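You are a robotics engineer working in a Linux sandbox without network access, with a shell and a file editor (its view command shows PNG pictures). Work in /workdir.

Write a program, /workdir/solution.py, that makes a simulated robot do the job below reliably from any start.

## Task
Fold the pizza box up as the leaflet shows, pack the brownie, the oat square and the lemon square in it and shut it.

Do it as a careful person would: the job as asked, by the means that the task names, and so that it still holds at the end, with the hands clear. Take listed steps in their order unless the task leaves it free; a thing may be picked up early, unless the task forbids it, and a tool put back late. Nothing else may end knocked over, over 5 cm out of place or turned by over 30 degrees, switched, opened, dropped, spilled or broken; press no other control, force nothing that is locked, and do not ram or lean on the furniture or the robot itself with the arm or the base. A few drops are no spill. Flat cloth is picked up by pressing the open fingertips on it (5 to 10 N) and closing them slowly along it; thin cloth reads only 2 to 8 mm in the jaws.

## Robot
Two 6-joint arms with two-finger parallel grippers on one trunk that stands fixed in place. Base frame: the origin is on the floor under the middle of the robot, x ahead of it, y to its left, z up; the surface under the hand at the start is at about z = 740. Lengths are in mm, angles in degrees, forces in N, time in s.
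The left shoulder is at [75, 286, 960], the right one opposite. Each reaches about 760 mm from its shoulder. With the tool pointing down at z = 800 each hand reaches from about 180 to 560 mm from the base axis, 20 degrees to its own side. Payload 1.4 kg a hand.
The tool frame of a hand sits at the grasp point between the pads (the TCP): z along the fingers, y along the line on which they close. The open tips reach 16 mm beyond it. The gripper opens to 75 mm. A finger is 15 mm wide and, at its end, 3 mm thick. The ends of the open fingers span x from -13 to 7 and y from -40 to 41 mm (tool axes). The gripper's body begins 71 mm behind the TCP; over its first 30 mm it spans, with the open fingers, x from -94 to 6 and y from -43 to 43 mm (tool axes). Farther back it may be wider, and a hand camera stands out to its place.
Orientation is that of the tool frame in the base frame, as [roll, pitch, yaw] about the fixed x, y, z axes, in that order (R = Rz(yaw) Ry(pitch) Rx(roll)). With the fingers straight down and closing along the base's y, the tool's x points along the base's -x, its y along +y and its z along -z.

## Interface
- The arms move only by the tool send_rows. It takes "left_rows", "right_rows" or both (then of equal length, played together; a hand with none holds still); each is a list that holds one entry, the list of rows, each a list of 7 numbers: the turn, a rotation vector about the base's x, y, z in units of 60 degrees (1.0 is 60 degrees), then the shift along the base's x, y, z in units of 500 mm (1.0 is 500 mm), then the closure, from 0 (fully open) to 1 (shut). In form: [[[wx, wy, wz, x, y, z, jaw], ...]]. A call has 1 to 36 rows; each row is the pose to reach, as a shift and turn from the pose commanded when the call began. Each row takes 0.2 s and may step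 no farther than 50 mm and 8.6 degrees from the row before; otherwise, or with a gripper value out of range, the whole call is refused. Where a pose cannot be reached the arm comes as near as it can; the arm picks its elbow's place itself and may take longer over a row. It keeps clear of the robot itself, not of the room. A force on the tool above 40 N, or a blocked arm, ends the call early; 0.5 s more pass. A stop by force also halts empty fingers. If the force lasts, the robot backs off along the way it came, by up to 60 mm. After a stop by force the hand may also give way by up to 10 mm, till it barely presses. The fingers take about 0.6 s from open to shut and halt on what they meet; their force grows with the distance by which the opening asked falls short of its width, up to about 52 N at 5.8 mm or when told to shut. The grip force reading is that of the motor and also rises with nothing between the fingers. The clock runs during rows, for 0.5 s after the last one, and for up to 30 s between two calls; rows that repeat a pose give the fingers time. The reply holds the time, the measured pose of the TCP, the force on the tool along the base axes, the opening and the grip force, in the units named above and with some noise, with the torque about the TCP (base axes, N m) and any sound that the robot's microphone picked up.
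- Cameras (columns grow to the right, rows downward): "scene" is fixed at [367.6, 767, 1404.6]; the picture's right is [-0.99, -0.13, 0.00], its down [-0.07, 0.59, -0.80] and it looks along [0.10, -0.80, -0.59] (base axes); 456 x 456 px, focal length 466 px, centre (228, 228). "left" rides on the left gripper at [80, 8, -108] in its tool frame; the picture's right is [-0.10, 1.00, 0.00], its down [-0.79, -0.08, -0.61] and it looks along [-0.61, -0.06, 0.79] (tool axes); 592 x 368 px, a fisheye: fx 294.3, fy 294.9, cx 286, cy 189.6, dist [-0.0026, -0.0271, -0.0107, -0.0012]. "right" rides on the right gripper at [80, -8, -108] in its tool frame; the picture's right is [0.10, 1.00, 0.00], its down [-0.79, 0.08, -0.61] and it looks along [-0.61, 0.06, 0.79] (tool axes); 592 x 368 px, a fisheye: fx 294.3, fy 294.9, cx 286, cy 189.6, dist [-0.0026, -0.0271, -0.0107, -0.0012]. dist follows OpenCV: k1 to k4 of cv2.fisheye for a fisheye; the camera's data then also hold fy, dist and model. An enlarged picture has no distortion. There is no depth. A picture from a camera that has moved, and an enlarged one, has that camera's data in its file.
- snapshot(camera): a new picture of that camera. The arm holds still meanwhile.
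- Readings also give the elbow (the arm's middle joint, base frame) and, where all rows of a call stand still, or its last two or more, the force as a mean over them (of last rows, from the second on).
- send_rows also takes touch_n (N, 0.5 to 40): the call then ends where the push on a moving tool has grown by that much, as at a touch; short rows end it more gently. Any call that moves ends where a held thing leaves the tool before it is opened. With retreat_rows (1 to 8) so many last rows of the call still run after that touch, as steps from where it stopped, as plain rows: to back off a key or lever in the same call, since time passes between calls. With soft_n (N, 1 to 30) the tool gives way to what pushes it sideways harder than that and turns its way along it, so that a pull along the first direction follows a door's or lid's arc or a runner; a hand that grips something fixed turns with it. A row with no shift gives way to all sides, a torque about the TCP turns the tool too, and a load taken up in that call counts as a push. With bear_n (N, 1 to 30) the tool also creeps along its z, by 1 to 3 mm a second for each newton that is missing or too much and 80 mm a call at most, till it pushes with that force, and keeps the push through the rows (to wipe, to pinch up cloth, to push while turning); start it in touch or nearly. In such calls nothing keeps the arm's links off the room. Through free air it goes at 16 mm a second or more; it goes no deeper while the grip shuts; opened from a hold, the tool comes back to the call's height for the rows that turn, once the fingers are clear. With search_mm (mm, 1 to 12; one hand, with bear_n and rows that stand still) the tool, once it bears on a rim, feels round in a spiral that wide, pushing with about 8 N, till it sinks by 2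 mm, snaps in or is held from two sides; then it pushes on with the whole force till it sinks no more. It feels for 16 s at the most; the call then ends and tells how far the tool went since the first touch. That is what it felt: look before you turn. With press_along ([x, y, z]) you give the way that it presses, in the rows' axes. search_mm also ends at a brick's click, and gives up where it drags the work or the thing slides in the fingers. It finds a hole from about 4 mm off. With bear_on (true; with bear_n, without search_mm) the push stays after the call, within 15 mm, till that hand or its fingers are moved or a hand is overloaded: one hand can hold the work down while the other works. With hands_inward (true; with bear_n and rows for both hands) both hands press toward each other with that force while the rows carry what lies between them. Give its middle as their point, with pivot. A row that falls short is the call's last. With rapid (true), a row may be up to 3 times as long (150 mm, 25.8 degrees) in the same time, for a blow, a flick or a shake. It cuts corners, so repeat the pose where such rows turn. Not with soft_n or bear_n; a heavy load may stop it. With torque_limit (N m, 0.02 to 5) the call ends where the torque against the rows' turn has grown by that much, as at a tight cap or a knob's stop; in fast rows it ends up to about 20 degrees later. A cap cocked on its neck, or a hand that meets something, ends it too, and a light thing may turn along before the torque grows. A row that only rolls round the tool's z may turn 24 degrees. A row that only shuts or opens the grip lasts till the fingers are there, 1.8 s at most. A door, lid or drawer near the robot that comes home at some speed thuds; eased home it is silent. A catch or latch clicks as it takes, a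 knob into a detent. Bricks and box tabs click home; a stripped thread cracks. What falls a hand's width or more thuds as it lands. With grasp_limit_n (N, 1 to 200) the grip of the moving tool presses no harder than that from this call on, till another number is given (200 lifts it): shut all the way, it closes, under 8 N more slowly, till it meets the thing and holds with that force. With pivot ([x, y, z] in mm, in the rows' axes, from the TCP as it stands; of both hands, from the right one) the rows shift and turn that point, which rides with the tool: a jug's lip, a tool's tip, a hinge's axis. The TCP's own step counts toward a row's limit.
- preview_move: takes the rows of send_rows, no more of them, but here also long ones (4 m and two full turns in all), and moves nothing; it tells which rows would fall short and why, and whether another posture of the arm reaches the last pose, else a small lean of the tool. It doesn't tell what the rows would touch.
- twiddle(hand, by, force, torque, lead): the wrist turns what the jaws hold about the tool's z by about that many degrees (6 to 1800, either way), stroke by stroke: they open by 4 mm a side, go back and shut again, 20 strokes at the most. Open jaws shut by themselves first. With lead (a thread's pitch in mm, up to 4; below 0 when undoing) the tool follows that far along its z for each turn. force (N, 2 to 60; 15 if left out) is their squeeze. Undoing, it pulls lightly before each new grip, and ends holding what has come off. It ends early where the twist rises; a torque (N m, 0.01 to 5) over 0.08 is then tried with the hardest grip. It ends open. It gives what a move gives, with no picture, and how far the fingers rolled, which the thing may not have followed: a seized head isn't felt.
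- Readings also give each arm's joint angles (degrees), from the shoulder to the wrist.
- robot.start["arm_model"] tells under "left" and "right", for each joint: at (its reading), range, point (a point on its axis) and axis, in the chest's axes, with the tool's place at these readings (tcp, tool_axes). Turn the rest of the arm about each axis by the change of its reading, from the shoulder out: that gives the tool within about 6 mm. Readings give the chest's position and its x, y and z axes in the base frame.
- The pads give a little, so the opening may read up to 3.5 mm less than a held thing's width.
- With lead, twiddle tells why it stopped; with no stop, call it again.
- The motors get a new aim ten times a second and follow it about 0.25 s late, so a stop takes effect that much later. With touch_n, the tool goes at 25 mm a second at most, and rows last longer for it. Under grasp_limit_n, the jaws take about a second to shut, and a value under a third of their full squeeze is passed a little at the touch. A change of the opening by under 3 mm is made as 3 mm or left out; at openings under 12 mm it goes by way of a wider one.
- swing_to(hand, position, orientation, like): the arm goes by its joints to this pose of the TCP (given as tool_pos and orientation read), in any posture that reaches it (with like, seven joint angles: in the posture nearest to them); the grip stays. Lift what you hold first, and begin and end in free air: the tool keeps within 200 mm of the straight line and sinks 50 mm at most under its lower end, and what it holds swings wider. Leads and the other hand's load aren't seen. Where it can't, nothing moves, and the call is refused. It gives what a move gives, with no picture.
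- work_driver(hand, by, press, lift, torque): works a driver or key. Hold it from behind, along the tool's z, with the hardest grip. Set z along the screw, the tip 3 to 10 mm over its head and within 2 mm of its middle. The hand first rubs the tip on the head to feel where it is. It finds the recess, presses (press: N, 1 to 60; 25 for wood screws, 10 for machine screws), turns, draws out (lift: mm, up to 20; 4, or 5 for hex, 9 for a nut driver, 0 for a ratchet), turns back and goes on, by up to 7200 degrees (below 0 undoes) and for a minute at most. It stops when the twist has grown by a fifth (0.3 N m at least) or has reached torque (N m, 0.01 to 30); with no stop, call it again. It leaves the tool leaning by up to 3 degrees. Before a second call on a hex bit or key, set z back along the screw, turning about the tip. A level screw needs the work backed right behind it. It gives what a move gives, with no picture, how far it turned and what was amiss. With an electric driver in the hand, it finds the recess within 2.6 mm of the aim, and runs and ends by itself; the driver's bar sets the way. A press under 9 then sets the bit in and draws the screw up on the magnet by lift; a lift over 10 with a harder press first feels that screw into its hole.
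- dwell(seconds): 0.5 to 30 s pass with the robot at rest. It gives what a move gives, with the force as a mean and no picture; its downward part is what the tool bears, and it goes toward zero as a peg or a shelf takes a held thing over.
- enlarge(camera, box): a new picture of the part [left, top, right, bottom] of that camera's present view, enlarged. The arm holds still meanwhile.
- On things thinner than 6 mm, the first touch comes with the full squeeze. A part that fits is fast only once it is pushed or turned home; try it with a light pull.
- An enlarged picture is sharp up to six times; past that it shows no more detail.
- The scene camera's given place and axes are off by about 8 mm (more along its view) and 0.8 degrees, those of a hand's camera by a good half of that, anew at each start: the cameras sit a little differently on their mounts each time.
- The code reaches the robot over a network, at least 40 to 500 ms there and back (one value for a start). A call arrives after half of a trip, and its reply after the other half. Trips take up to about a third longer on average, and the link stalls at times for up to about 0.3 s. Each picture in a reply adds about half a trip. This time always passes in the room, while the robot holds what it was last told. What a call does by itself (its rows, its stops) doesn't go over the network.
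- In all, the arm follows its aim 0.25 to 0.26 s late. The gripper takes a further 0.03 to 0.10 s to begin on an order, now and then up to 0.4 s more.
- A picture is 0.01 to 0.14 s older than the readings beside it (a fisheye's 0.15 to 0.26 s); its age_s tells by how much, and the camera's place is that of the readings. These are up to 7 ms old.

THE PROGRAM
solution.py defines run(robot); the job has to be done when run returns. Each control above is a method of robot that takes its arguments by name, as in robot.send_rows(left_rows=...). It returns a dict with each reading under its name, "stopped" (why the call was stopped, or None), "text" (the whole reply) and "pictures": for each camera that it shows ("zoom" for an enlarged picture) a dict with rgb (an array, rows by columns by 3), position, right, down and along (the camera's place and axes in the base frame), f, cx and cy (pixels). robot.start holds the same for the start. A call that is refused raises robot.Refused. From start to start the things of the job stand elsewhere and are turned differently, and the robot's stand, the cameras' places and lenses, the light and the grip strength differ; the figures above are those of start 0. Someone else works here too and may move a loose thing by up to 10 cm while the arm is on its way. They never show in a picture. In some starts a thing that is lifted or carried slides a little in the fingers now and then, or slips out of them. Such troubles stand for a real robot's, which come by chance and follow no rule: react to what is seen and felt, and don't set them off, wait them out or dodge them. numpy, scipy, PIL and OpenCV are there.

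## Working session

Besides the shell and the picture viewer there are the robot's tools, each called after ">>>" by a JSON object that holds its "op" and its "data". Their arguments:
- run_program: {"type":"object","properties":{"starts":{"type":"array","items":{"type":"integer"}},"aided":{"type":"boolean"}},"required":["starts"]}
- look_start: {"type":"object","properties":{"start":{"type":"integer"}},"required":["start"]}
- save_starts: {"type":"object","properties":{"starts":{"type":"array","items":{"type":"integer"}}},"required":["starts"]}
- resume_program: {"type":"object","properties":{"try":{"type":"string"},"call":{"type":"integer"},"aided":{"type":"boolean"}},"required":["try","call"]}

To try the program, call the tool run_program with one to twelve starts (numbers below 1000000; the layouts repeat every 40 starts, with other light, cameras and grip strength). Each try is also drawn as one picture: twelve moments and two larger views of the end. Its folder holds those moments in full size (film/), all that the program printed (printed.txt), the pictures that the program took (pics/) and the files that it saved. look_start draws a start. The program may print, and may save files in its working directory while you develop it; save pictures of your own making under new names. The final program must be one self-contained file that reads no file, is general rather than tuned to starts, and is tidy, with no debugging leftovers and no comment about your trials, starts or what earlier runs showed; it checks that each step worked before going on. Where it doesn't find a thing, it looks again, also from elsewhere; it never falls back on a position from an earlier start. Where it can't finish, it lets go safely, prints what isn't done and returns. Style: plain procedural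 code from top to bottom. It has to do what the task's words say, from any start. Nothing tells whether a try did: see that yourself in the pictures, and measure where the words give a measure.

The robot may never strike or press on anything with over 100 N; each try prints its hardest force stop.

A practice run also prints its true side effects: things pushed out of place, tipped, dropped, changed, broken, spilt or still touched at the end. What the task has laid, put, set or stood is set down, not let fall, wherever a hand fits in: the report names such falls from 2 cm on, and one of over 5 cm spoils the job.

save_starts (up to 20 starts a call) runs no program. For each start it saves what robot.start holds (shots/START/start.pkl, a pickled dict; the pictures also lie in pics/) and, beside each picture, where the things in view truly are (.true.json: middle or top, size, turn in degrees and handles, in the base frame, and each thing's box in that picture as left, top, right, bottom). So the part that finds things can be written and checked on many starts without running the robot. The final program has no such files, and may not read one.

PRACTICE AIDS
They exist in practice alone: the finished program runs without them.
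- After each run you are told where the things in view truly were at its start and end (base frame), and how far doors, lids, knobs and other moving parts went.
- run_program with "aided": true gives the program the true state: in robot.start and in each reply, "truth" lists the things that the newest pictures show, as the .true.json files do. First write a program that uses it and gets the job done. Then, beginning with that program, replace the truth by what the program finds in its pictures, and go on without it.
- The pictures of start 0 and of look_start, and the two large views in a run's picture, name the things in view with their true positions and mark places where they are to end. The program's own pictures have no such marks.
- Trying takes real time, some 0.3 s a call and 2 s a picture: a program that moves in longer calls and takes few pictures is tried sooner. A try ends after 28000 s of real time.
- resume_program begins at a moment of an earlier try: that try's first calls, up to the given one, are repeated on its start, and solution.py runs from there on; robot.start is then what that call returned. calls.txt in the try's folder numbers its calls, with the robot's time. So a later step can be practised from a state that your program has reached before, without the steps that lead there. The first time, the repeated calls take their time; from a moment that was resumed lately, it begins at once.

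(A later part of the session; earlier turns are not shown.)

```bash
cd /workdir && cat src/f_pack.py src/g_run.py
```

```text
# ---------------------------------------------------------------- the back wall and the lid

LID = [{'back wall': a, 'lid': b} for a in range(0, 91, 6) for b in range(0, 93, 4) if a / 5 <= b < 2 * a + 5]
OPEN_LID = [k for k in LID if sum(k.values()) < 80]
WINGS = {s: name + ' lid wing' for s, name in SIDE.items()}


def along(a):
    return np.array([0, cosd(a), sind(a)])


def lid_point(back, lid, r):
    return np.array([0, 81.6, 1.5]) + 47.3 * along(back) + r * along(back + lid)


def lid_angle():
    return S['angles']['back wall'] + S['angles']['lid']


def peg(back, lid, x, push=0, gap=0):
    """For the right hand: its shut fingers reach in from the side and lie against the lid's outer face."""
    inward = along(back + lid + 90)
    slope, yaw = np.interp(back + lid, [40, 80, 163], [10, 0, 50]), np.interp(back + lid, [50, 95], [15, 0])
    R = turn(UP, -yaw) @ leaning(0, 90 - slope, 90)
    edge = (72 - x) * (R[:, 2] @ inward / R[0, 2] + 0.3 * abs(R[:, 1] @ inward)) + 7 * abs(R[:, 0] @ inward)
    return pose(lid_point(back, lid, 112) + x * X_AXIS - (max(4, edge) + 1.5 + gap) * inward, R, 0, F=push * inward)


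def peg_sweep(back, lid, end, x):
    totals = np.linspace(back + lid, end, 9)
    backs = np.minimum(back + 0.9 * (totals - totals[0]), 90)
    return [peg(a, total - a, x, min((total - totals[0]) / 30, 2)) for a, total in zip(backs, totals)]


def clamp(tip, pitch, w=0, up=0, press=0, n=0):
    """For the left hand: the front wall is in its jaws, and the box is tipped up about its front edge."""
    hinge = np.array([0, -83, 0])
    return pose(hinge + turn(X_AXIS, tip) @ ([-14, -78.2, 32] - hinge) + up * UP, leaning(tip, -pitch), w, F=-press * UP, n=n)


def plan_raise():
    plans, sweep = [], peg_sweep(23, 18, 118, 45)
    for (s, hand), pitch in product(SIDE.items(), (27, 18)):
        pegs = sided(s, [shifted(sweep[0], 58 * X_AXIS)] + sweep)
        clamps = sided(s, [clamp(0, pitch, 30, 70), clamp(0, pitch, 30), clamp(0, pitch, n=5), clamp(22, pitch, press=2),
                           clamp(0, pitch, press=5), clamp(0, pitch, 30, n=3)])
        (score, B), (holding, H) = merit(hand, pegs), merit(OTHER[hand], clamps)
        score = min(score, holding, on_table([0, -90, 0]), 30)
        if score > 0:
            score = min(score, apart(B, H[2:4]).min() - 15)
        plans.append((score - (27 - pitch) / 3, hand, pegs, clamps))
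    return best_of(plans)


def sweep_lid(hand, pegs, clamps):
    """Tip the box so that a hand gets under the lid, and swing the lid past the upright and back."""
    holder = OTHER[hand]
    park(hand)
    approach(holder, clamps[0])
    work(holder, clamps[1:3], grasp_limit_n=200)
    if not 6 < opening(holder) < 13:
        raise Setback('the front wall is not in the jaws')
    work(holder, clamps[3:4], swing=4)
    travel(hand, on_box(pegs)[0])
    work(hand, pegs[1:2])
    work(holder, clamps[4:5], swing=4)
    for i in range(2, len(pegs), 2):
        work(hand, pegs[i:i + 2])
        if norm(pushing(hand)) > 8:
            break
    work(hand, [dict(k, F=0 * UP) for k in pegs[i::-1]])
    work(holder, [clamps[5], clamps[0]])
    S['angles'].update({'back wall': 44, 'lid': 6})


def raise_lid(ideal):
    for _ in range(4):
        attempt(sweep_lid, *arrange(ideal, plan_raise))
        look([OPEN_LID], slanted(25))
        if lid_angle() > 38:
            return
    raise Unfinished('the lid does not stay up')


def lid_path(totals):
    """How back wall and lid share these angles, and the force on the wings that takes them there.

    The box is light. It stays in its place because the wrists turn the lid along till it is upright,
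    and because the hands then push down along it.
    """
    def sag(a, b):
        lid = 7.3 * cosd(a + b) - 0.7 * sind(a + b)
        return np.array([lid + 4.7 * cosd(a), 0.6 * lid])

    rest, backs, path = np.array([S['angles']['back wall'], S['angles']['lid']]), np.arange(0, 89, 0.25), []
    for total in totals:
        folds, shove = np.array([backs, total - backs]), np.interp(total, [62, 80, 108, 132], [0, 4, 4, 0])
        moments = [[6.5], [10.5]] * (np.minimum(folds - (rest + sag(*rest))[:, None], 0.4 * folds + 10) + sag(*folds))
        moments += np.interp(total, [min(rest.sum(), 54), 55, 84, 104], [0, -50, -50, 70])
        push = (moments[1] - 20 * shove) / 114
        i = abs(moments[0] - moments[1] - 47.3 * (push * cosd(folds[1]) - shove * sind(folds[1]))).argmin()
        path.append((*folds[:, i], push[i] * along(total + 90) - shove * along(total)))
    return path


def on_wing(s, tilt, lean, w, wing, back, lid, force=0, gap=0):
    """The outer finger against a wing's edge or face, with the push that holds the wing at this angle."""
    depth = 37.8 * sind(min(wing, 90)) - 21
    by_edge, by_tip = 37.8 * cosd(wing) - 21 * np.tan(np.radians(lean)), depth * cosd(wing) / sind(wing)
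    push = max(wing - min(S['angles'][WINGS[s]], 61), 0) / np.interp(by_tip - by_edge, [-2, 2], [8, 5.1])
    tip = lid_point(back, lid, 114) + depth * along(back + lid + 90) + s * (74 + max(by_edge, by_tip) + gap) * X_AXIS
    return pose(tip, leaning(tilt, s * lean, 90), w, (0, -s * w / 2, 14), force / 2 - s * push * X_AXIS, 1)


def drawn_back(hand, k):
    """The way back along the fingers, as far as the arm reaches."""
    way = [shifted(k, -by * k['R'][:, 2], F=0 * UP, n=8) for by in (8, 20, 35, 50, 70)]
    return [way[0], way[max(np.cumprod(backward(hand, *tool_poses(way))[1] > 1).sum() - 1, 0)]]


def wing_way(s, lean, first, last, path):
    """Come to a wing, squeeze it in and swing the lid down by it, with the hand tilted so far at first and at last.

    The inner finger leans away from the lid's flap, passes round it and ends on top of the lid, where it does the pushing.
    """
    back, lid, rest = (S['angles'][name] for name in ('back wall', 'lid', WINGS[s]))
    away, start = min(back + lid + 6, 62), min(back + lid, 83)
    beside = dict(on_wing(s, away, 18, 36, rest, back, lid, gap=14), n=0)
    stages = np.array([(away, 18, rest), (away, 18, (rest + 76) / 2), (away, 18, 76), (first, lean, 96)])
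    way = [on_wing(s, tilt, leant, 36, wing, back, lid) for tilt, leant, wing in np.array(
        [np.interp(range(-3, 25), [0, 4, 8, 20], column) for column in stages.T]).T]
    for a, b, force in path:
        tilt = np.interp(a + b, [start, 84, 92, 155], [first, *[min(first + 1.15 * (84 - start), 80)] * 2, last])
        snug = 19.5 / max(-cosd(a + b - tilt), 0.1) / sind(lean)
        w = np.interp(a + b - tilt, [min(back + lid - first + 8, 40), 48, 115, 140], [36, 66, 66, min(snug, 66)])
        way.append(on_wing(s, tilt, lean, w, 96, a, b, force))
    return [shifted(beside, 45 * along(away + 90)), beside], way + way[-1:] * 4


def plan_wings():
    options, path = {hand: [] for hand in HANDS}, lid_path(np.linspace(lid_angle(), 158.5, 44))
    for (s, hand), lean, first, last in product(SIDE.items(), (58, 50), (33, 42), (18, 0)):
        coming, way = wing_way(s, lean, first, last, path)
        score, B = merit(hand, coming + way[3::8] + [shifted(way[-1], -70 * way[-1]['R'][:, 2], F=0 * UP)])
        options[hand].append((min(score, 30) - (58 - lean) / 2 - (first - 15 - last) / 6, B, (coming, way)))
    (a, A, left), (b, B, right) = best_of(options['left']), best_of(options['right'])
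    gap = min(apart(A[i], B[i]).min() for i in range(3, 11)) if min(a, b) > 0 else 0
    return min(a, b, gap, on_table([0, -130, 0])), {'left': left, 'right': right}


def swing_lid(least, ways):
    """Both hands squeeze the wings in and take the lid down by them, till they rub inside the side walls."""
    for hand in HANDS:
        park(hand)
    for hand in HANDS:
        approach(hand, ways[hand][0][0])
    move_hands({hand: on_box(ways[hand][0][1:]) for hand in HANDS}, grasp_limit_n=10)
    more = least
    for i in range(0, len(ways['left'][1]), 4):
        step = {hand: on_box([dict(k, F=k['F'] - s * more * X_AXIS) for k in ways[hand][1][i:i + 4]]) for s, hand in SIDE.items()}
        move_hands(step)
        left, right = (to_box(step[hand][-1]['p']) - to_box(touching(hand)) for hand in HANDS)
        if max(abs(left[2]), abs(right[2]), abs(right[0] - left[0])) > 20 or (24 < i < 56 and right[0] - left[0] > 13):
            break
        more = np.clip(more + 0.15 * (left[0] - right[0]) * (i > 4), least, 5)
    else:
        S['angles'].update({'back wall': 89, 'lid': 71})
    move_hands({hand: drawn_back(hand, way[-1]) for hand, way in step.items()})


def plan_press():
    """How one hand presses on the lid, and how the other gets at the lid's flap, if it can."""
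    plans, edge, pointing = [], LEANS[:, :, 0], LEANS[:, :, 2]
    on_lid = lid_point(S['angles']['back wall'], S['angles']['lid'], 112) + 9 * UP
    for s, hand in SIDE.items():
        presses = holds(OTHER[hand], [on_lid - 14 * s * X_AXIS], 12, LEANS[(pointing[:, 2] < -0.85) & (s * pointing[:, 0] > 0)])
        clear, press = best_hold(presses, arm_now(hand) + 999 * UP)
        plans.append((clear / 99, hand, [], press))
        score, spots, turns, _, _ = holds(hand, [(10 * s, -88, 67)], 0, LEANS[(pointing[:, 1] > 0.4) & (edge[:, 1] > -0.3)])
        for i in (-score).argsort()[:30]:
            at = pose(spots[i], turns[i], 0)
            nudge = [shifted(at, [0, -12, 32]), at, shifted(at, [0, 19, -2], F=np.array([0, 2, 1]), n=6), shifted(at, 4 * Y_AXIS, n=4)]
            ease, B = merit(hand, nudge)
            if ease > 0:
                clear, press = best_hold(presses, np.vstack([B, B + 20 * UP, B[:1] - 45 * UP]))
                plans.append((min(score[i], ease, clear, 22) * (1 + turns[i, 1, 2] / 4), hand, nudge, press))
    score, *plan = best_of(plans)
    if score < 0:
        raise Unfinished('the arms do not reach the lid')
    return plan


def press_lid(hand, nudge, press):
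    """One hand presses the lid down, while the other holds its flap in, so that this passes behind the front wall."""
    def pressing(total, force):
        return dict(press, p=lid_point(89, total - 89, 112) + [press['p'][0], 0, 2], F=-force * UP, n=4)

    def down_to(total):
        return to_box(fingertips(holder))[2] < pressing(total, 0)['p'][2]

    holder = OTHER[hand]
    for each in HANDS:
        park(each)
    if nudge:
        travel(hand, on_box(nudge)[0])
    approach(holder, shifted(press, 45 * UP))
    work(holder, [press, pressing(lid_angle(), 3)], grasp_limit_n=20)
    for force in np.arange(3.5, 14, 1.5):
        if not down_to(158):
            work(holder, [pressing(159, force)])
    if nudge:
        work(holder, [pressing(max(lid_angle(), 159), 2.5)])
        work(hand, nudge[1:3], wait=1)
    for force in (7, 11):
        if not down_to(169):
            work(holder, [pressing(171, force)])
    if nudge:
        work(hand, [nudge[3], nudge[0]])
    if down_to(169):
        work(holder, [dict(pressing(180, 13), n=8)], wait=3)
        S['angles'].update({'back wall': 89, 'lid': 91})
    lift_off(holder, 60)
    park(holder)


def shut_lid(ideal):
    rest, squeezes = {wing: max(S['angles'][wing], 52) for wing in WINGS.values()}, cycle([-1, -2, 0])
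    for _ in range(8):
        pressed = lid_angle() > 146
        if pressed:
            attempt(press_lid, *plan_press())
        else:
            attempt(swing_lid, next(squeezes), *arrange(ideal, plan_wings))
        look([[dict(k, **{wing: 89 if sum(k.values()) > 140 else rest[wing] for wing in rest})
               for k in LID if pressed or sum(k.values()) < 170],
              [{'lid flap': angle} for angle in (S['angles']['lid flap'], 45, 20)]], slanted(40, range(180, 361, 30)))
        if S['angles']['lid flap'] < 60 and lid_angle() > 172:
            raise Unfinished("the lid's flap is bent outward")
        if pressed and lid_angle() > 175:
            return
    raise Unfinished('the lid does not stay shut')


# ---------------------------------------------------------------- the cakes

CAKE = 42.0
CAKE_SPOTS = [(0, -26), (-36, 32), (36, 32)]
CAKE_BLUES = {'brownie': (-0.29, 0.14), 'oat square': (-0.57, -0.21), 'lemon square': (-1.24, -0.49)}


def squareness(view, P):
    """For each turn, how much each point of a level grid looks like the middle of a cake's top; and whether it is seen.

    Such a top is mottled, has the colour of one of the cakes, and has four straight edges round it.
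    """
    eye = camera(view)
    U = project(view['lens'], eye, P)
    tint = cv2.remap(view['tint'], U.astype('f4'), None, cv2.INTER_LINEAR).astype('f4')
    seen = in_picture(U) & ~behind_arms(view['arms'], eye[0], P.reshape(-1, 3)).reshape(U.shape[:2])
    seen = cv2.blur(seen.astype('f4'), (27, 27)) > 0.9
    shades = cv2.GaussianBlur(tint[..., :2] + tint[..., 2:], (0, 0), 1)
    xx, xy, yy = (cv2.Sobel(shades, -1, a, 2 - a) / 4 for a in range(3))
    specks = cv2.blur(np.clip((-(xx + yy) / 2 - 1.2 * np.hypot((xx - yy) / 2, xy)) / 0.005 - 0.7, 0, 1).max(2), (11, 11))
    mottle = np.prod([np.roll(specks, shift, (0, 1)) for shift in product((-5, 5), repeat=2)], 0) ** 0.25
    red, blue = cv2.split(cv2.blur(tint[..., :2], (4, 4)))
    even = np.max([cv2.blur(((red > 0.22) & (low < blue) & (blue < high)).astype('f4'), (21, 21))
                   for low, high in CAKE_BLUES.values()], 0)
    inside = cv2.blur(cv2.dilate(np.clip(6 * even - 4.3, 0, 1) * np.clip(10 * mottle, 0, 1), np.ones((5, 5))), (5, 5))
    scores, middle = [], (len(P) - 1) / 2
    for yaw in range(0, 90, 6):
        M, sides = cv2.getRotationMatrix2D((middle, middle), -yaw, 1), 1
        turned = cv2.warpAffine(tint * np.float32([2, 1.5, 1]), M, seen.shape, borderMode=cv2.BORDER_REPLICATE)
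        slopes = [(v * v).sum(2) for v in np.gradient(turned, axis=(0, 1))]
        for axis, kernel in enumerate(((22, 2), (2, 22))):
            change = cv2.blur(np.maximum(slopes[axis] - 5 * slopes[1 - axis], 0) / (sum(slopes) + 0.015 ** 2), kernel) + 0.03
            sides = sides * np.roll(change, 15, axis) * np.roll(change, -15, axis)
        scores.append(cv2.warpAffine(sides ** 0.25, M, seen.shape, flags=cv2.INTER_LINEAR | cv2.WARP_INVERSE_MAP))
    return seen * inside * np.array(scores), seen


def cakes_in(views, middle, radius, heights):
    """The cakes round a spot whose tops are at one of these heights: the middle of each top and its turn, surest first."""
    axis, scores, found = np.arange(-radius, radius + 1, 1.5), [], []
    P = np.array([np.dstack(np.meshgrid(middle[0] + axis, middle[1] + axis, [TABLE + z], indexing='ij')) for z in heights])
    if not views:
        return []
    for level in P:
        score, seen = (sum(part) for part in zip(*[squareness(view, level) for view in views]))
        scores.append(score / np.maximum(seen, min(len(views), 1.5)))
    yaws, scores = 6 * np.argmax(scores, 1), np.max(scores, 1)
    while scores.max() > 0.3:
        best = np.unravel_index(scores.argmax(), scores.shape)
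        found.append((P[best], yaws[best]))
        scores[norm((P - P[best])[..., :2]) < 36] = 0
    return found


def views_on(hand, target, radius, count):
    """Pictures of a spot from different sides."""
    points = target + radius * turn(UP, np.arange(0, 360, 15)) @ X_AXIS
    attempt(park, OTHER[hand])
    Q, origins, seen = viewpoints(hand, target, 190 + 0.7 * radius, points)
    p, R = forward(hand, Q)
    eyes, score, views = p + R @ S['cameras'][hand][1][0], seen.mean(1) - 0.02 * abs(off_by(origins, [UP]) - 22), []
    for _ in range(min(count, len(Q))):
        best = (score - 0.1 * abs(Q - S[hand]['aim']).max(1)).argmax()
        attempt(lambda: views.append(go_and_see(hand, Q[best])))
        score -= np.exp(-norm(eyes - eyes[best]) / 90)
    return views


def in_box(p):
    return abs(to_box(p)[:2]).max() < 75


def loose_cakes(offset):
    """The cakes on the board or on the table, to the right of the box."""
    middle = np.array([430, min(S['place'][0][1] - 300, -160), TABLE + 31]) + offset
    cakes = cakes_in(views_on('right', middle, 200 - norm(offset) / 2, 4), middle, 290, (31, 19))
    return [cake for cake in cakes if not in_box(cake[0])]


def packed_cakes(hand):
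    """Where the cakes are that can be seen in the box, on its floor or on one another."""
    cakes = cakes_in(views_on(hand, from_box([0, 0, 22]), 60, 2), S['place'][0], 110, (22, 41))
    return [to_box(p)[:2] for p, _ in cakes if in_box(p)]


def cake_spot():
    """A free spot on the box's floor or, if there is none, on top of another cake."""
    spots = np.array(CAKE_SPOTS + list(product(range(-42, 43, 14), range(-26, 39, 8))), float)
    for other in S['packed'][:2]:
        spots = spots[(abs(spots - other) > [50, 53]).any(1)]
    return (spots[0], 5.5) if len(spots) else (np.clip(S['packed'][0], [-42, -26], [42, 38]), 24.5)


def plan_cake(cake, cakes):
    plans, local, (spot, z) = [(-99,)], to_box(cake[0] - 15.5 * UP), cake_spot()
    others = np.array([to_box(p) for p, _ in cakes if p is not cake[0]] + [999 * UP])
    for (s, hand), pitch, quarter in product(SIDE.items(), (0, 7, 15, 25, 35, 45), range(4)):
        spin, level = cake[1] - yaw_of(S['place'][1]) + 90 * quarter, leaning(0, s * pitch, 90 + 90 * s)
        held, halfway = turn(UP, spin) @ level, turn(UP, ((spin + 180) % 360 - 180) / 2) @ level
        gate, low = np.array([np.clip(local[0], -125, 125), spot[1], 75]), 53 if abs(local[0]) > 170 else 75
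        taking = [pose(local + 50 * UP, held, 75), pose(local + 8 * UP, held, 70), pose(local, held, 70)]
        carrying = [pose([*local[:2], low], held, 0), pose([*(local + gate)[:2] / 2, low], halfway, 0), pose(gate, level, 0),
                    pose([*spot, 73], level, 0), pose([*spot, z], level, 0)]
        way = [shifted(k, (47.5 - local[2]) * UP) for k in taking] + [shifted(k, 8 * UP, w=CAKE) for k in carrying]
        Q, margin, _, aimed = reach(hand, on_box(taking + carrying))
        gap = min(norm(others - local - 15.5 * UP - 38 * side * held[:, 1]).min() for side in SIDE) - 30
        score = min(4 * margin.min(), leeway(hand, aimed), 3 * gap, merit(hand, way, ())[0], 30)
        plans.append((score - 99 * (abs(np.diff(Q[:, 5])).max() > 2) - abs(pitch - 22) / 5 - 2 * abs(Q[0, 5] - Q[-1, 5]),
                      hand, cake, taking, carrying))
    return best_of(plans)


def holding_cake(hand):
    return CAKE - 12 < opening(hand) < CAKE + 7


def carry(hand, way, **options):
    if holding_cake(hand):
        work(hand, way, **options)
    if not holding_cake(hand):
        raise Setback('no cake is in the jaws')


def lower(hand, low):
    """Lower a cake in small steps till it rests, for it may have slid down in the fingers. Gives the last waypoint."""
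    lags = []
    for up in (19, 14, 10, 6.5, 3, 0):
        step = shifted(low, up * UP, n=2 * bool(lags))
        carry(hand, [step])
        lags.append(to_box(fingertips(hand))[2] - step['p'][2])
        if lags[-1] > min(lags) + 3.5:
            break
    return step


def pack_cake(hand, cake, taking, carrying):
    """Take a cake with a light grip and set it down in the box. If the way there is barred, set it down where it was."""
    park(OTHER[hand])
    travel(hand, on_box(taking)[0], wait=1)
    shifts = [(p - cake[0]) @ S['place'][1] for p, yaw in cakes_in([snapshot(hand)], cake[0], 60, [cake[0][2] - TABLE])
              if norm(p - cake[0]) < 14 and abs((yaw - cake[1] + 45) % 90 - 45) < 15]
    if not shifts and all(norm(p - cake[0]) > 8 for p in S['doubted']):
        S['doubted'].append(cake[0])
        raise Setback('the cake has moved')
    taking = [shifted(k, sum(shifts)) for k in taking]
    work(hand, taking[1:])
    work(hand, [dict(taking[-1], w=0, n=2)], grasp_limit_n=4, wait=6)
    try:
        carry(hand, carrying[:-1], wait=1)
        glance(hand)
        resting = lower(hand, carrying[-1])
    except Setback:
        if holding_cake(hand):
            p, R = forward(hand, S[hand]['aim'])
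            work(hand, [pose([*to_box(p + R @ TIP)[:2], 75], S['place'][1].T @ R, 0), shifted(taking[0], 10 * UP, w=0)])
            lower(hand, dict(taking[-1], w=0))
        raise
    S['packed'].insert(0, resting['p'][:2])
    work(hand, [dict(resting, w=55, n=3), dict(carrying[-2], w=55)])


def pack_cakes(ideal):
    S['packed'], S['doubted'], seen = [], [], []
    for n, offset in enumerate(np.array([(0, 0, 0), (0, 0, 0), (-110, 90, 0), (0, 0, 0), (130, 0, 0), (-60, -130, 0)] * 2)):
        cakes = loose_cakes(offset)[:3 - len(seen)]
        cakes.sort(key=lambda cake: norm(cake[0] - S['place'][0]))
        look([OPEN_LID], slanted(25))
        if not cakes and len(S['packed']) >= 3 and n > 1:
            return
        for i, cake in enumerate(cakes):
            if not attempt(pack_cake, *arrange(ideal, plan_cake, cake, cakes[i:])):
                break
        seen = packed_cakes(HANDS[n % 2 - 1])
        if len(seen) >= 3:
            return look([OPEN_LID], slanted(25))
        S['packed'] = seen + [p for p in S['packed'] if all(norm(p - other) > 25 for other in seen)]
    raise Unfinished('only %d of the cakes are seen in the box' % len(seen))


# ---------------------------------------------------------------- the job

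def station(x, nearest, farthest=1000, sideways=(60, 150), yaw=-90):
    """A good place for the box: about x ahead of the robot, and within these distances of the table's edge."""
    return np.clip(x, S['edge'] + nearest, S['edge'] + farthest), np.clip(S['place'][0][1], *sideways), yaw


def fold_sides():
    for name in SIDE.values():
        fold_flap(name + ' side', station(400, 140, 235))


def fold_ears():
    for sy, sx in product(SIDE, SIDE):
        fold_ear(sx, sy, station(400, 140, 240, (70, 130), -99))


def fold_front_wall():
    fold_front(station(400, 140, sideways=(100, 150)))


def fold_lid_flaps():
    for name in ('right lid wing', 'left lid wing', 'lid flap'):
        fold_flap(name, station(242, -20, sideways=(185, 250)))


STEPS = [('finding the box', survey), ('folding the sides up', fold_sides), ('folding the ears in', fold_ears),
         ('locking the front wall', fold_front_wall), ("creasing the lid's wings and flap", fold_lid_flaps),
         ('raising the back wall and the lid', lambda: raise_lid(station(365, 100))),
         ('packing the cakes', lambda: pack_cakes(station(365, 100))),
         ('shutting the lid', lambda: shut_lid(station(365, 150)))]


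def run(robot):
    S.update(robot=robot, reply=robot.start, errors={hand: ERRORS for hand in HANDS}, things=[], clicks=0, margin=6,
             angles={name: 0 for name in PANELS}, place=placed(360, 130, -90), alarm=0)
    for hand in HANDS:
        take_over(hand, 75)
    for n, (_, step) in enumerate(STEPS):
        try:
            step()
        except Unfinished as reason:
            print('Stopped because %s. Not done: %s.' % (reason, ', '.join(name for name, _ in STEPS[n:])))
            break
    recover()
    for hand in HANDS:
        attempt(park, hand)
```

```bash
cd /workdir && cat src/e_fold.py
```

```text
# ---------------------------------------------------------------- shifting the box and holding it down

def on_table(points):
    """How far behind the table's front edge these points of the box are."""
    return from_box(points)[..., 0].min() - S['edge']


def slide(places, low):
    """Poses in the box frame of a hand that slides the box through these places."""
    return [pose(to_box(c + R @ low['p']), S['place'][1].T @ R @ low['R'], low['w'], F=low['F']) for c, R in places]


def raised_sides():
    return [s for s, name in SIDE.items() if S['angles'][name + ' side'] > 50]


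def drag_grips():
    """Ways to take hold of the box, each with its drawback: by a side wall, or by pressing on it while it is flat."""
    grips = []
    for s, y, tilt, spin in product(raised_sides(), (0, -30, 30), (0, 15, -15, 30, -30), (90, 270)):
        angle = S['angles'][SIDE[s] + ' side']
        grips.append((abs(tilt) / 5 + abs(y) / 15, pose([s * (76.5 + 27 * cosd(angle)), y, 1.5 + 27 * sind(angle)],
                      turn(Y_AXIS, s * (90 - angle)) @ leaning(tilt, 0, spin), 0, F=-2 * UP)))
    return grips or [(abs(pitch) / 5 + abs(y - 70) / 15, pose([0, y, 3], turn(UP, spin) @ turn(Y_AXIS, pitch) @ DOWN, 66, F=-12 * UP))
                     for y, pitch, spin in product((20, 70, 170), (0, 20, -20), range(0, 360, 30))]


def drag(target):
    """Slide the box to a place, or part of the way there."""
    here = spot_of(S['place'])
    for part in (1, 0.5, 0.25):
        stops, plans = [placed(*(here + (target - here) * t)) for t in np.linspace(0, part, 4)], []
        for hand, (drawback, grip) in product(HANDS, drag_grips()):
            way = slide(stops, grip)
            above = [shifted(k, -55 * k['R'][:, 2], F=0 * UP, w=max(k['w'], 30)) for k in (way[0], way[-1])]
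            score = min(merit(hand, way + above)[0], on_table([k['p'] for k in way]) - 0.4 * grip['w'], 30)
            if score > 0:
                score = min(score, merit(hand, [above[0], way[0]], [SIDE[s] + ' side' for s in raised_sides()])[0])
            plans.append((score - drawback, hand, way, above))
        score, hand, way, above = best_of(plans)
        if score > 5:
            break
    if score < -5:
        raise Setback('the box cannot be dragged')
    first, last, wide = way[0], way[-1], above[0]['w']
    pull = np.zeros(3) if raised_sides() else 5 * (last['p'] - first['p']) / max(norm(last['p'] - first['p']), 8)
    park(OTHER[hand])
    approach(hand, above[0])
    work(hand, [shifted(first, -10 * first['R'][:, 2], F=0 * UP, w=wide), dict(first, F=0 * UP, w=wide), dict(first, n=5)],
         grasp_limit_n=200)
    if raised_sides() and not 1 < opening(hand) < 7:
        raise Setback('the side wall is not in the jaws')
    work(hand, [dict(k, F=k['F'] + pull) for k in way], step=10, swing=2)
    work(hand, [dict(last, n=2), dict(last, F=0 * UP, w=wide, n=4), above[1]])
    S['place'] = stops[-1]


def free_places(ideal):
    """Where the box is, and where it can be slid without touching anything, nearest to the ideal place first."""
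    here, P = spot_of(S['place']), card_points(S['angles'])[::4]
    turns = np.arange(-24, 25, 12) + ideal[2] if raised_sides() else here[2:]
    spots = np.array(list(product(np.arange(-60, 91, 15) + ideal[0], np.arange(-120, 121, 15) + ideal[1], turns)))
    spots = np.vstack([here, spots[np.abs(spots - here).max(1) > 8]])
    gaps = []
    for t in np.linspace(0, 1, 6):
        at = here + t * (spots - here)
        Q = P[:, :2] @ inverse(turn(UP, at[:, 2]))[:, :2, :2] + at[:, None, :2]
        gaps.append(np.min([Q[..., 0] - 136] + [on_map(distances, Q) + 99 * (TABLE + P[:, 2] > top + 8)
                                                for distances, top in S['things']], (0, 2)))
    free = (np.min(gaps, 0) >= min(gaps[0][0] - 2, 8)) & (gaps[-1] >= 14)
    free[0] = gaps[0][0] > 2 or not free.any()
    cost = norm((spots - ideal) * [1, 0.5, 2.2]) * (np.arange(len(spots)) > 0) - (np.arange(len(spots)) == 0)
    return spots[free][cost[free].argsort()]


def arrange(ideal, planner, *arguments):
    """Plan a step, after sliding the box to a place that suits it, if need be."""
    for enough in (13, 8, 6, 4, 2, None):
        place, plans = S['place'], []
        for spot in free_places(np.array(ideal, float))[:60] if enough else [spot_of(place)]:
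            S['place'] = placed(*spot)
            here = norm(spot - spot_of(place)) < 1
            plan = planner(*arguments)
            plans.append((plan[0] + 4 * here, here, spot, plan))
            if plan[0] > (enough or 0 if here else 17 - len(plans) / 5):
                break
        S['place'] = place
        _, here, spot, plan = best_of(plans)
        if plan[0] < (enough or 0) - 5 and len(plans) > 1:
            here, spot = False, plans[1][2]
        if here and plan[0] > 0:
            return plan[1:]
        if here:
            break
        attempt(drag, spot)
        look()
    raise Unfinished('the arms do not reach the box')


def holds(hand, spots, press, turns=LEANS):
    """Ways to press on the box with shut fingers at one of the spots: score, spot, turn and balls."""
    turns, spots = np.tile(turns, (len(spots), 1, 1)), np.repeat(spots, len(turns), 0)
    c, R = from_box(spots), S['place'][1] @ turns
    Q, margin = backward(hand, c - R @ TIP, R)
    usable = (margin > 6) & ((c[:, 0] > S['edge'] + 15) | (press == 0))
    spots, turns, c, Q, margin = (v[usable] for v in (spots, turns, c, Q, margin))
    B, aimed = balls(hand, Q, 0), aimed_balls(hand, Q, 0, overshoot(hand, Q, c, -press * UP))
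    score = np.min([(margin - 3) * 3, room(B) * 2, off_body(hand, aimed) * 2], 0)
    for lift in (0, 25, 50):
        score[score > 10] = np.minimum(score[score > 10], 3 * off_card(B[score > 10] + lift * UP))
    return [v[score > 10] for v in (score, spots, turns, B, aimed)]


def best_hold(options, other):
    """The hold that keeps best clear of the other arm."""
    score, spots, turns, B, aimed = options
    if other is None or not len(score):
        return -99, None
    gap = np.minimum(apart(B, other), apart(aimed, other)) - 15
    total = np.minimum(np.minimum(score, gap), 36) + 0.02 * (np.minimum(score, 60) + np.minimum(gap, 60))
    return total.max(), pose(spots[total.argmax()], turns[total.argmax()], 0)


def hold_down(hand, hold, press):
    park(OTHER[hand])
    approach(hand, shifted(hold, 65 * UP))
    work(hand, [shifted(hold, 10 * UP), hold, dict(hold, F=-press * UP)], grasp_limit_n=20)


def range_of(name, low, high, step=2):
    return [{name: angle} for angle in range(low, high + 1, step)]


# ---------------------------------------------------------------- sides, wings and the lid's flap

# Each of them: the middle of its crease, its length, the least and the best angle for it to rest at, and its last fold.
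FLAPS = {'left side': ((-76.5, 0), 45.4, 85, 87.5, 168), 'right side': ((76.5, 0), 45.4, 85, 87.5, 168),
         'left lid wing': ((-72, 215), 37.8, 48, 57, 115), 'right lid wing': ((72, 215), 37.8, 48, 57, 115),
         'lid flap': ((0, 280.4), 38.1, 89, 103, 173)}


def flap_grip(name, side, pitch, shift):
    """How a hand stands astride a flap: `side` tells which finger is the inner one."""
    inward = -np.array([*PANELS[name][2], 0.0])
    R = np.array([np.cross(inward * side, -UP), inward * side, -UP]).T @ turn(Y_AXIS, pitch)
    return dict(crease=np.array([*FLAPS[name][0], 1.5]) + shift * np.cross(UP, inward), inward=inward,
                length=FLAPS[name][1], side=side, R=R, heel=-4 * np.sign(pitch), soft='lid' in name,
                narrowest=22 * ('wing' in name))


def astride(g, a, z, tilt, span, w, press=0, along=0, finger=1, n=0):
    """The inner fingertip (finger -1: the outer) a inside the crease and z over it; a tilt lifts the outer one."""
    return pose(g['crease'] + a * g['inward'] + z * UP, turn(np.cross(UP, g['inward']), tilt) @ g['R'], w,
                (g['heel'], finger * g['side'] * (span / 2 + 1), 14), along * g['inward'] - press * UP, n)


def ratchet(hand, g, start, slope, squeeze):
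    """With one finger on the crease, take the flap's edge on the other and tilt it up, a little more each time."""
    L, wide = g['length'], g['length'] + 13
    tilts = [tilt for tilt in (32, 45, 48, 51, 54, 57) if tilt < 40 or merit(hand, [astride(g, 6, 1.5, tilt, L, L, 17)])[0] > 0]
    tilts = (tilts[:3] + tilts[3:][-1:] * g['soft'])[sum(start > angle for angle in (12, 20, 30)):] or tilts[-1:]
    both = astride(g, 6 - wide / 2, 0, -3.4, wide, wide, 18, finger=0)
    approach(hand, astride(g, 7, 60, 6, wide, wide))
    work(hand, [astride(g, 7, 12, -3.4, wide, wide), dict(both, F=0 * UP, n=2), both], wait=1, grasp_limit_n=20)
    felt = rotvec(S['place'][1].T @ forward(hand, true_joints(hand))[1] @ both['R'].T) @ np.cross(UP, g['inward'])
    level = np.clip(np.degrees(felt), -4, 4) - slope
    work(hand, [astride(g, 7, 1.5, level, wide, wide, 17, 2, n=2), astride(g, 1 + 6 * (start > 30), 1.5, level, L, L - 1, 17, 1, n=4)], wait=1)
    for tilt in tilts:
        a = 3 if tilt < 50 else 8
        work(hand, [astride(g, a - 1, 1.5, level, L, g['narrowest'], 17, 2)], wait=5, grasp_limit_n=squeeze)
        span = opening(hand)
        work(hand, [astride(g, a, 1.5, tilt, span, g['narrowest'], 17, 2 * (tilt < 40))], swing=5)
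        slipped = opening(hand) < max(span - 9, 0.63 * L)
        work(hand, [astride(g, a, 1.5, tilt, wide, wide, 17, n=3)])
        if slipped or tilt == tilts[-1]:
            break
        work(hand, [astride(g, 3 + 5 * (tilt > 46), 1.5, level, wide, wide, 17)])
    work(hand, [astride(g, a, 1.5, tilt - 10, wide, wide, 5), astride(g, 15, 10, 10, wide, wide),
                astride(g, 25, 20, 2, 75, 75, n=3), astride(g, 25, 60, 2, 75, 75)])


def stroke_way(g, start, end, press=17, top=42):
    """Fold a raised flap over with the outer finger while the inner one holds the box down.

    The ways: lifting the flap's edge on the pad, folding it on once the edge can slide there, and going back.
    """
    L = g['length']
    a = min(68 - L * cosd(start), L + 11)

    def point(angle, r):
        return np.array([-r * cosd(angle) - 1.5 * sind(angle), r * sind(angle) - 1.5 * cosd(angle)])

    def polar(v):
        return norm(v), np.degrees(np.arctan2(v[1], -v[0]))

    last = min(end, 90 + top)
    (d0, e0), (d1, e1) = polar(point(start, L) - [a, 1.5]), polar(point(last, L) - [a, 1.5])
    first_depth, last_depth = d0 * sind(e0 - 2), max(8, d1 * sind(e1 - top))
    lift, fold = [astride(g, a, 55, 2, 75, 75), astride(g, a, 10, 2, 75, 75), astride(g, a, 1.5, 2, 75, 75, n=2),
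                  astride(g, a, 1.5, 2, 75, 75, press)], []
    for t in np.linspace(0, 1, int((last - start) / 6) + 1):
        angle, depth = start + t * (last - start), first_depth + t * (last_depth - first_depth)
        d, e = polar(point(angle, L) - [a, 1.5])
        w, tilt = np.sqrt(d * d - depth * depth) - 1, min(top, e - np.degrees(np.arcsin(depth / d)))
        (lift if angle - tilt < 64 else fold).append(astride(g, a, 1.5, tilt, w, w, press, 3))
    for i, angle in enumerate(np.linspace(last, end, int((end - last) / 4) + 1)[1:]):
        tip = point(angle, L - last_depth)
        d, e = polar(tip - [a, 3])
        w, tilt = d - 2, min(top, e)
        fold.append(astride(g, *tip, tilt, w, w, press + min(5, (angle - last) / 1.5), 7 * (180 - angle) / 45, -1, 1 if i else 3))
    back = [astride(g, a, 1.5, b, v, v, 12, n=1) for b, v in np.linspace([tilt, w], [top, 75], 7)]
    return lift, fold, ([astride(g, a, 1.5, tilt, w, w, 12)] + back[1:]
                        + [astride(g, a, 1.5, top, 75, 75), astride(g, a, 45, top - 10, 75, 75)])


def stroke(hand, g, start, end, press, dwell=0):
    lift, fold, back = stroke_way(g, start, end, press)
    approach(hand, lift[0])
    work(hand, lift[1:], swing=5, grasp_limit_n=8 if g['soft'] else 11)
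    work(hand, fold, wait=1 + int(5 * dwell), swing=3, grasp_limit_n=30)
    work(hand, back)


def firmness(hand, waypoint):
    """How hard the arm can press there, before its joints give way too far."""
    Q, point = backward(hand, *tool_poses(on_box([waypoint])))[0], from_box([waypoint['p']])
    return norm(overshoot(hand, Q, point, -30 * UP))[0] / norm(overshoot(hand, Q, point, -UP))[0]


def plan_flap(name, tilt, stroking):
    """A grip in which the hand can tilt that far, and stroke the flap over if need be."""
    plans, (L, _, _, end) = [(-99,)], FLAPS[name][1:]
    for pitch, shift, side in product((0, 12, -12, 24, -24), (0, -14, 14, -25, 25), (1, -1)):
        oddity = abs(pitch) / 3 + abs(shift) / 9
        if 24 - oddity > best_of(plans)[0]:
            g = flap_grip(name, side, pitch, shift)
            lift, fold, back = stroke_way(g, 70, end)
            way = [astride(g, 7, 60, 6, L + 13, L + 13), astride(g, 7, 1.5, -5, L + 13, L + 13, 17),
                   astride(g, 6, 1.5, tilt, L, L, 17)] + ((lift + fold)[::-4] + back[-3::2]) * int(stroking)
            for hand in HANDS:
                score, B = merit(hand, way)
                if score > 0:
                    score = min(score, 1.4 * off_card(B[:, 0], descendants([name])).min(), on_table([k['p'] for k in way]) - 15,
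                                24, 2.5 * (firmness(hand, way[2]) - 10) if tilt < 40 else 24)
                plans.append((score - oddity, hand, g))
    return best_of(plans)


def fold_flap(name, ideal):
    """Fold a flap beyond its angle, in stages, until it springs back to that angle. A fold that is held sets further."""
    (least, best, end), grips = FLAPS[name][2:], cycle([(3.8, 10), (3.2, 13), (4.6, 10), (3.8, 8), (5.2, 13)])
    wing, soft, ears, press = 'wing' in name, 'lid' in name, descendants([name])[1:], 17
    for n in range(14):
        start = S['angles'][name]
        stroking = start >= (30 if not soft else 47 if n % 3 else 41)
        hand, g = arrange(ideal, plan_flap, name, 32 if wing and start < 8 else 48 + 3 * soft, stroking or not wing)
        park(OTHER[hand])
        if not stroking:
            attempt(ratchet, hand, g, start, *next(grips))
        elif start < 66 and end > 140:
            attempt(stroke, hand, g, start, 115 if start < 50 else 140, press)
        elif attempt(stroke, hand, g, start, min(end, 175), press, np.clip((best - max(start + 1.5, 85.6)) / 0.7, 0, 10)):
            end += 2
        else:
            press = max(press - 1.5, 14)
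        over = np.clip(min(start + 22, best) + 22, 55, 122)
        look([range_of(name, -4, min(int(start) + 74, 110 if soft else 96))] + [range_of(ear, -30, 0, 10) for ear in ears * int(start > 50)],
             [cosd(over) * np.array([*PANELS[name][2], 0]) + sind(over) * UP])
        if S['angles'][name] > least - max(n - 6, 0):
            return
    raise Unfinished('the %s does not stay folded' % name)


# ---------------------------------------------------------------- the ears

def ear_name(sx, sy):
    return SIDE[sx] + (' front ear' if sy < 0 else ' back ear')


def push_way(sx, twist, slant):
    """Push a front ear square with the shut fingers, which turn along by `twist`; and the way back.

    The tips lead, low down and rising, so that the side wall is not pushed over and the ear's corner clears the creases.
    """
    lean, start = cosd(S['angles'][SIDE[sx] + ' side']), min(S['angles'][ear_name(sx, -1)], 0) - 22

    def at(e, up=0, push=1):
        out, ahead = np.array([-sx * sind(e), -cosd(e), 0]), np.array([-sx * cosd(e), sind(e), 0])
        spin = np.clip(e, min(twist, 45), twist)
        R = turn(np.cross(ahead, UP), 12 + slant * max(sind(e - spin), 0)) @ leaning(0, 0, 90 - sx * spin)
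        hinge = np.array([sx * (76.5 + 15 * lean), -78.25, np.interp(e, [0, 30, 105], [11, 14, 27]) + 42 * lean * max(sind(e), 0)])
        return pose(hinge + 44 * out - np.interp(e - spin, [-50, 0, 30, 60], [9, 5, 8, 13]) * ahead + up * UP, R, 0,
                    F=push * np.interp(e, [0, 20, 100], [0, 1, 2.6]) * ahead)

    return [at(start, 55), at(start)] + [at(e) for e in np.arange(100, start, -9)[::-1]] + [
        at(80, 0, 0), at(55, 0, 0), at(30, 0, 0), at(30, 50, 0)]


def ear_way(sx, sy, start, pitch, end):
    """Sweep an ear round with the inner finger and pinch it against its side wall; and how to let it go."""
    def at(e, up=0):
        z = np.interp(e, [25, 100, 140], [13, 26, 23])
        edge = 7 + (43 - z) * np.tan(np.radians(pitch)) if sy > 0 else 6 + (41 - z) * np.tan(np.radians(41 - pitch))
        lean = cosd(S['angles'][SIDE[sx] + ' side']) * np.interp(e, [98, 124], [1, -0.2])
        r, wall = np.interp(e, [20, 70, 110, 150], [43, 37, 37, 43]), 76.5 + 30 * lean
        inner = wall - r * sind(e) + 1.5 * cosd(e) + 5 * np.clip(3 * cosd(e), 0, 1)
        w = max(wall + 1.5 + np.interp(e, [98, 124], [18, 0]) - inner, 13)
        push = np.interp(e, [start + 16, start + 50, 110, 135], [0, 2, 2.5, 0]) * np.array([-sx * cosd(e), -sy * sind(e), 0])
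        y = 78.25 + r * cosd(e) + 1.5 * sind(e) + edge
        return pose([sx * (inner + w / 2), sy * y, z + r * lean * max(sind(e), 0) + up],
                    leaning(pitch, sx * np.interp(e, [25, 75], [12, 0]), 90), w, F=push)

    start = min(start - 16 - 8 * (start < 16), 55)
    sweep = [at(start, 52), at(start)] + [at(e) for e in np.arange(end, start, -8)[::-1]]
    outer, side = sweep[-1]['p'] + [6.5 * sx, 0, 0], np.sign(sx * sweep[-1]['R'][0, 1])
    return sweep, [pose(outer + [sx * out, 0, up], leaning(pitch, sx * (w - 13) / 5, 90), w, (0, side * w / 2, 14), n=n)
                   for w, out, up, n in [(w, 0, 0, 1) for w in range(20, 64, 7)] + [(68, 2, 0, 2), (68, 2, 45, 0)]]


def plan_ear(sx, sy):
    spots = [(-sx * x, -sy * y, 3) for x, y in product((0, 20, 38), (45, 68) if sy < 0 else (45, 108))]
    start, plans = S['angles'][ear_name(sx, sy)], [(-99,)]
    pushes = [(push_way(sx, twist, slant), (80 - twist) / 12 + (12 - slant) / 5)
              for twist, slant in product((80, 60, 45, 32), (12, 0))] if sy < 0 and start < 35 else []
    for hand in HANDS:
        own = [(*merit(hand, sweep[::2] + release[-2:]), pitch) for pitch in (0, 10, 20)
               for sweep, release in [ear_way(sx, sy, 40 if pushes else start, pitch, 166)]]
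        if best_of(own)[0] > max(best_of(plans)[0], 0):
            options, first = holds(OTHER[hand], spots, 22), [(99, [], [])]
            if pushes:
                first = [(min(score, 36) - oddity, B, way) for way, oddity in pushes for score, B in [merit(hand, way[::3])]]
            ease, before, push = best_of(first)
            for score, B, pitch in own:
                if min(ease, score) > 0:
                    clear, hold = best_hold(options, np.array([*before, *B]))
                    plans.append((min(min(score, 36) - (pitch / 10 if sy > 0 else (20 - pitch) / 8), clear, ease),
                                  hand, push, pitch, hold))
    return best_of(plans)


def sweep_ear(sx, sy, end, hand, push, pitch, hold):
    hold_down(OTHER[hand], hold, 22)
    sweep, release = ear_way(sx, sy, 40 if push else S['angles'][ear_name(sx, sy)], pitch, end)
    approach(hand, (push + sweep)[0])
    if push:
        work(hand, push[1:-4])
        work(hand, push[-4:])
    work(hand, sweep[not push:-5], grasp_limit_n=200)
    work(hand, sweep[-5:], wait=1)
    work(hand, release)
    park(hand)
    lift_off(OTHER[hand])


def fold_ear(sx, sy, ideal):
    name = ear_name(sx, sy)
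    for end in (166, 168, 170, 172, 172):
        attempt(sweep_ear, sx, sy, end, *arrange(ideal, plan_ear, sx, sy))
        look([range_of(name, -30, 110), range_of(SIDE[sx] + ' side', 60, 94), range_of(name, -30, 110)],
             [(-0.27 * sx, -0.27 * sy, 0.92)])
        if S['angles'][name] > 82:
            return
    raise Unfinished('the %s does not stay folded' % name)


# ---------------------------------------------------------------- the front wall

FRONT = [{'front wall': a, 'wall top': min(share * b, 52), 'inner wall': b - min(share * b, 52)}
         for a in range(0, 67, 3) for b in range(0, 131, 5) for share in (0.4, 0.9)[:1 + (b > 20)] if b < 3 * a - 30 or b < 6]
FRONT.append({name: LATCHED[name] for name in FRONT[0]})


def tip_way(sx, lean, cam, angle=45):
    """Clamp a side wall, tip the tray onto its front strip, so that the table bends that, and set it down."""
    R = leaning(-lean, 0, 90 * cam)
    grip, hinge = np.array([78 * sx, -15, 20]), np.array([0, -81.6, 0])

    def at(a, press):
        return pose(hinge + turn(X_AXIS, a) @ (grip - hinge), turn(X_AXIS, a) @ R, 0, F=-press * UP)

    up = [at(a, 4) for a in np.linspace(0, angle, 7)[1:]]
    return ([pose(grip + 65 * UP, R, 45), pose(grip, R, 45), pose(grip, R, 0, n=5)], up,
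            up[-2::-1] + [at(0, 0), pose(grip, R, 35, n=3), pose(grip + 65 * UP, R, 35)])


def plan_tip():
    plans = []
    for hand, sx, lean, cam in product(HANDS, SIDE, (5, 12, 18), (1, -1)):
        ways = tip_way(sx, lean, cam)
        score = min(merit(hand, ways[0] + ways[1])[0], on_table([0, -115, 0]), 30)
        plans.append((score - abs(lean - 15) / 5 - 4 * (cam < 0), hand, ways))
    return best_of(plans)


def tip_tray(hand, ways):
    park(OTHER[hand])
    approach(hand, ways[0][0])
    work(hand, ways[0][1:], grasp_limit_n=200)
    if not 1 < opening(hand) < 6:
        raise Setback('the side wall is not in the jaws')
    work(hand, ways[1], swing=4)
    work(hand, ways[2], swing=4)


def strip_point(front, top, r):
    """(y, z) on the outer face of the inner wall, r from its crease, with the front wall and the top folded so far."""
    def along(a):
        return np.array([-cosd(a), sind(a)])

    return [-81.6, 1.5] + 47 * along(front) + 6.7 * along(front + top / 2) + r * along(front + top) + 1.5 * along(front + top - 90)


def roll_way(pitch, x, tilt):
    """For the right hand: raise the front strip, push it up and over the ears, and fold the inner wall down."""
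    R, front = leaning(0, pitch), S['angles']['front wall']
    top = S['angles']['wall top'] + S['angles']['inner wall']

    def at(y, z, w, finger, F=(0, 0), n=0, tilt=0):
        return pose([x, y, z], turn(X_AXIS, tilt) @ R, w, (4, -finger * w / 2, 14), (0, *F), n)

    def against(a, b):
        return strip_point(a, b, 46) - [0, 14] if a + b < 90 else strip_point(a, b, 32)

    rise = []
    if front < 32:
        y, z = against(front, top)
        rise = [at(y - 12, z + 55, 70, -1), at(y - 12, max(z, 4), 70, -1), at(y, max(z, 4), 70, -1, (2.5, 0))]
        for a in np.linspace(front, 86, 9)[1:]:
            rise.append(at(*against(a, top + 0.35 * (a - front)), np.interp(a, [25, 60], [70, 45]), -1,
                           (np.interp(a, [20, 90], [3, 3.5]), np.interp(a, [20, 70], [1.5, 0]))))
        rise += [at(*against(65, 18), 45, -1), at(*against(42, 6), 45, -1), at(*against(42, 6) + [0, 55], 45, -1)]
        front, top = 42, 6
    arc = []
    if front + top < 128:
        last = max(top, 24)
        over = [at(*against(front, top) + [-14, 55], 4, 1, n=4), at(*against(front, top) + [-14, 0], 4, 1)]
        over += [at(*against(front + t * (86 - front), top + t * (last - top)) - [5, 0], w, 1, (f, 0))
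                 for t, w, f in ((0.27, 8, 1), (0.54, 24, 2), (0.79, 40, 3), (1, 56, 4))]
        arc = [at(*strip_point(np.interp(b, [60, 100], [88, 82]), b, 32) - [4 * cosd(b), 0], 62, 1,
                  np.array([cosd(b - 8), -sind(b - 8)]) * (4.5 + b / 22)) for b in range(15, 111, 5)]
    else:
        y, z = strip_point(front, 0, -13)
        over = [at(y - 14, z + 70, 70, -1, tilt=tilt), at(y - 14, z, 70, -1, tilt=tilt)]
        over += [at(*strip_point(a, 0, -13), 66, -1, ((a - front) / 7, 0), tilt=tilt) for a in np.linspace(front, 88, 4)]
        over += [at(-84, 42, 46, -1, (5, 0), tilt=tilt - 5), at(-84, 42, 46, -1, (4, 0), tilt=14)]
    down = [at(*strip_point(np.interp(b, [100, 148], [82 if arc else 90, 90]), b, 32), min(w, over[-1]['w']),
               1, (-g, -f), 2) for b, w, g, f in
            ((112, 62, 2, 9), (124, 56, 3, 9), (136, 42, 2, 8), (148, 30, 0, 7), (160, 21, 0, 5), (172, 14, 0, 4), (180, 8, 0, 3))]
    return rise + over, arc, down


def plan_roll():
    plans, bent = [(-99,)], sum(map(S['angles'].get, FRONT[0])) >= 128
    for s, hand in SIDE.items():
        own = []
        for pitch, x, tilt in product((10, 22, 35), (10, 35), (35, 24, 16) if bent else [35]):
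            over, arc, down = ways = [sided(s, way) for way in roll_way(pitch, x, tilt)]
            own.append((*merit(hand, over + arc[::4] + down), ways, (35 - pitch) / 10 + (35 - x) / 20 + (35 - tilt) / 3))
        if best_of(own)[0] > best_of(plans)[0]:
            floor = holds(OTHER[hand], [(x * s, y, 3) for x in (-35, -20, 0, 20) for y in (10, 30, 50)], 20)
            wall = holds(OTHER[hand], [(-48 * s, -75.5, 66)], 30, LEANS[(abs(LEANS[:, 0, 1]) > 0.8) & (LEANS[:, 2, 2] < -0.85)])
            for score, B, ways, oddity in own:
                if score > 0:
                    (clear, hold), (free, seat) = best_hold(floor, B[-18::2]), best_hold(wall, B[-1:])
                    plans.append((min(score, clear, free + 4, 30) - oddity, hand, ways, hold, seat))
    return best_of(plans)


def bend_strip(hand, arc):
    """Lead the strip along its arc, harder where it stays behind. A finger that ran ahead of it would slide down it."""
    more, before = 1, -9
    while arc:
        gaps = norm([k['p'] for k in arc] - to_box(touching(hand)))
        at = max(gaps.argmin(), before)
        if at >= len(arc) - 4:
            return
        more, before = more + 0.2 * (at <= before), at
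        if more > 2.1 or gaps[at] > 24:
            raise Setback('the inner wall does not bend over')
        work(hand, [dict(arc[at + 3], F=more * arc[at + 3]['F'], n=2)])


def roll_over(hand, ways, hold, seat):
    """Roll the inner wall over the ears, pinch the double wall and press it down till its tabs click home."""
    holder, (over, arc, down), clicks = OTHER[hand], ways, S['clicks']
    hold_down(holder, hold, 20)
    approach(hand, over[0])
    work(hand, over[1:], grasp_limit_n=200)
    bend_strip(hand, arc)
    work(hand, down)
    work(hand, [dict(down[-1], w=0, n=6)], grasp_limit_n=8)
    if not 7 < opening(hand) < 14:
        raise Setback('the inner wall is not down')
    lift_off(holder)
    travel(holder, on_box([shifted(seat, 30 * UP)])[0])
    seat = shifted(seat, -14 * UP)
    with suppress(Setback):
        work(holder, [seat] + [dict(seat, F=-press * UP, n=3) for press in (8, 15, 22, 29)], wait=5)
        for w, press in ((0, 15), (16, 0)):
            if S['clicks'] < clicks + 2:
                work(hand, [dict(down[-1], w=w, F=-press * UP, n=5)], wait=8)
    lift_off(holder, 50)
    park(holder)
    lift_off(hand, w=35)


def fold_front(ideal):
    clicks, seated = S['clicks'], 0
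    for _ in range(9):
        if S['angles']['front wall'] < 9:
            attempt(tip_tray, *arrange(ideal, plan_tip))
        else:
            seated += attempt(roll_over, *arrange(ideal, plan_roll))
        if S['clicks'] >= clicks + 2:
            S['angles'].update(LATCHED)
            return look()
        look([FRONT], slanted(32, (0, 180)))
        if seated > 3 and S['angles']['inner wall'] == LATCHED['inner wall']:
            return
    raise Unfinished('the front wall does not lock')
```

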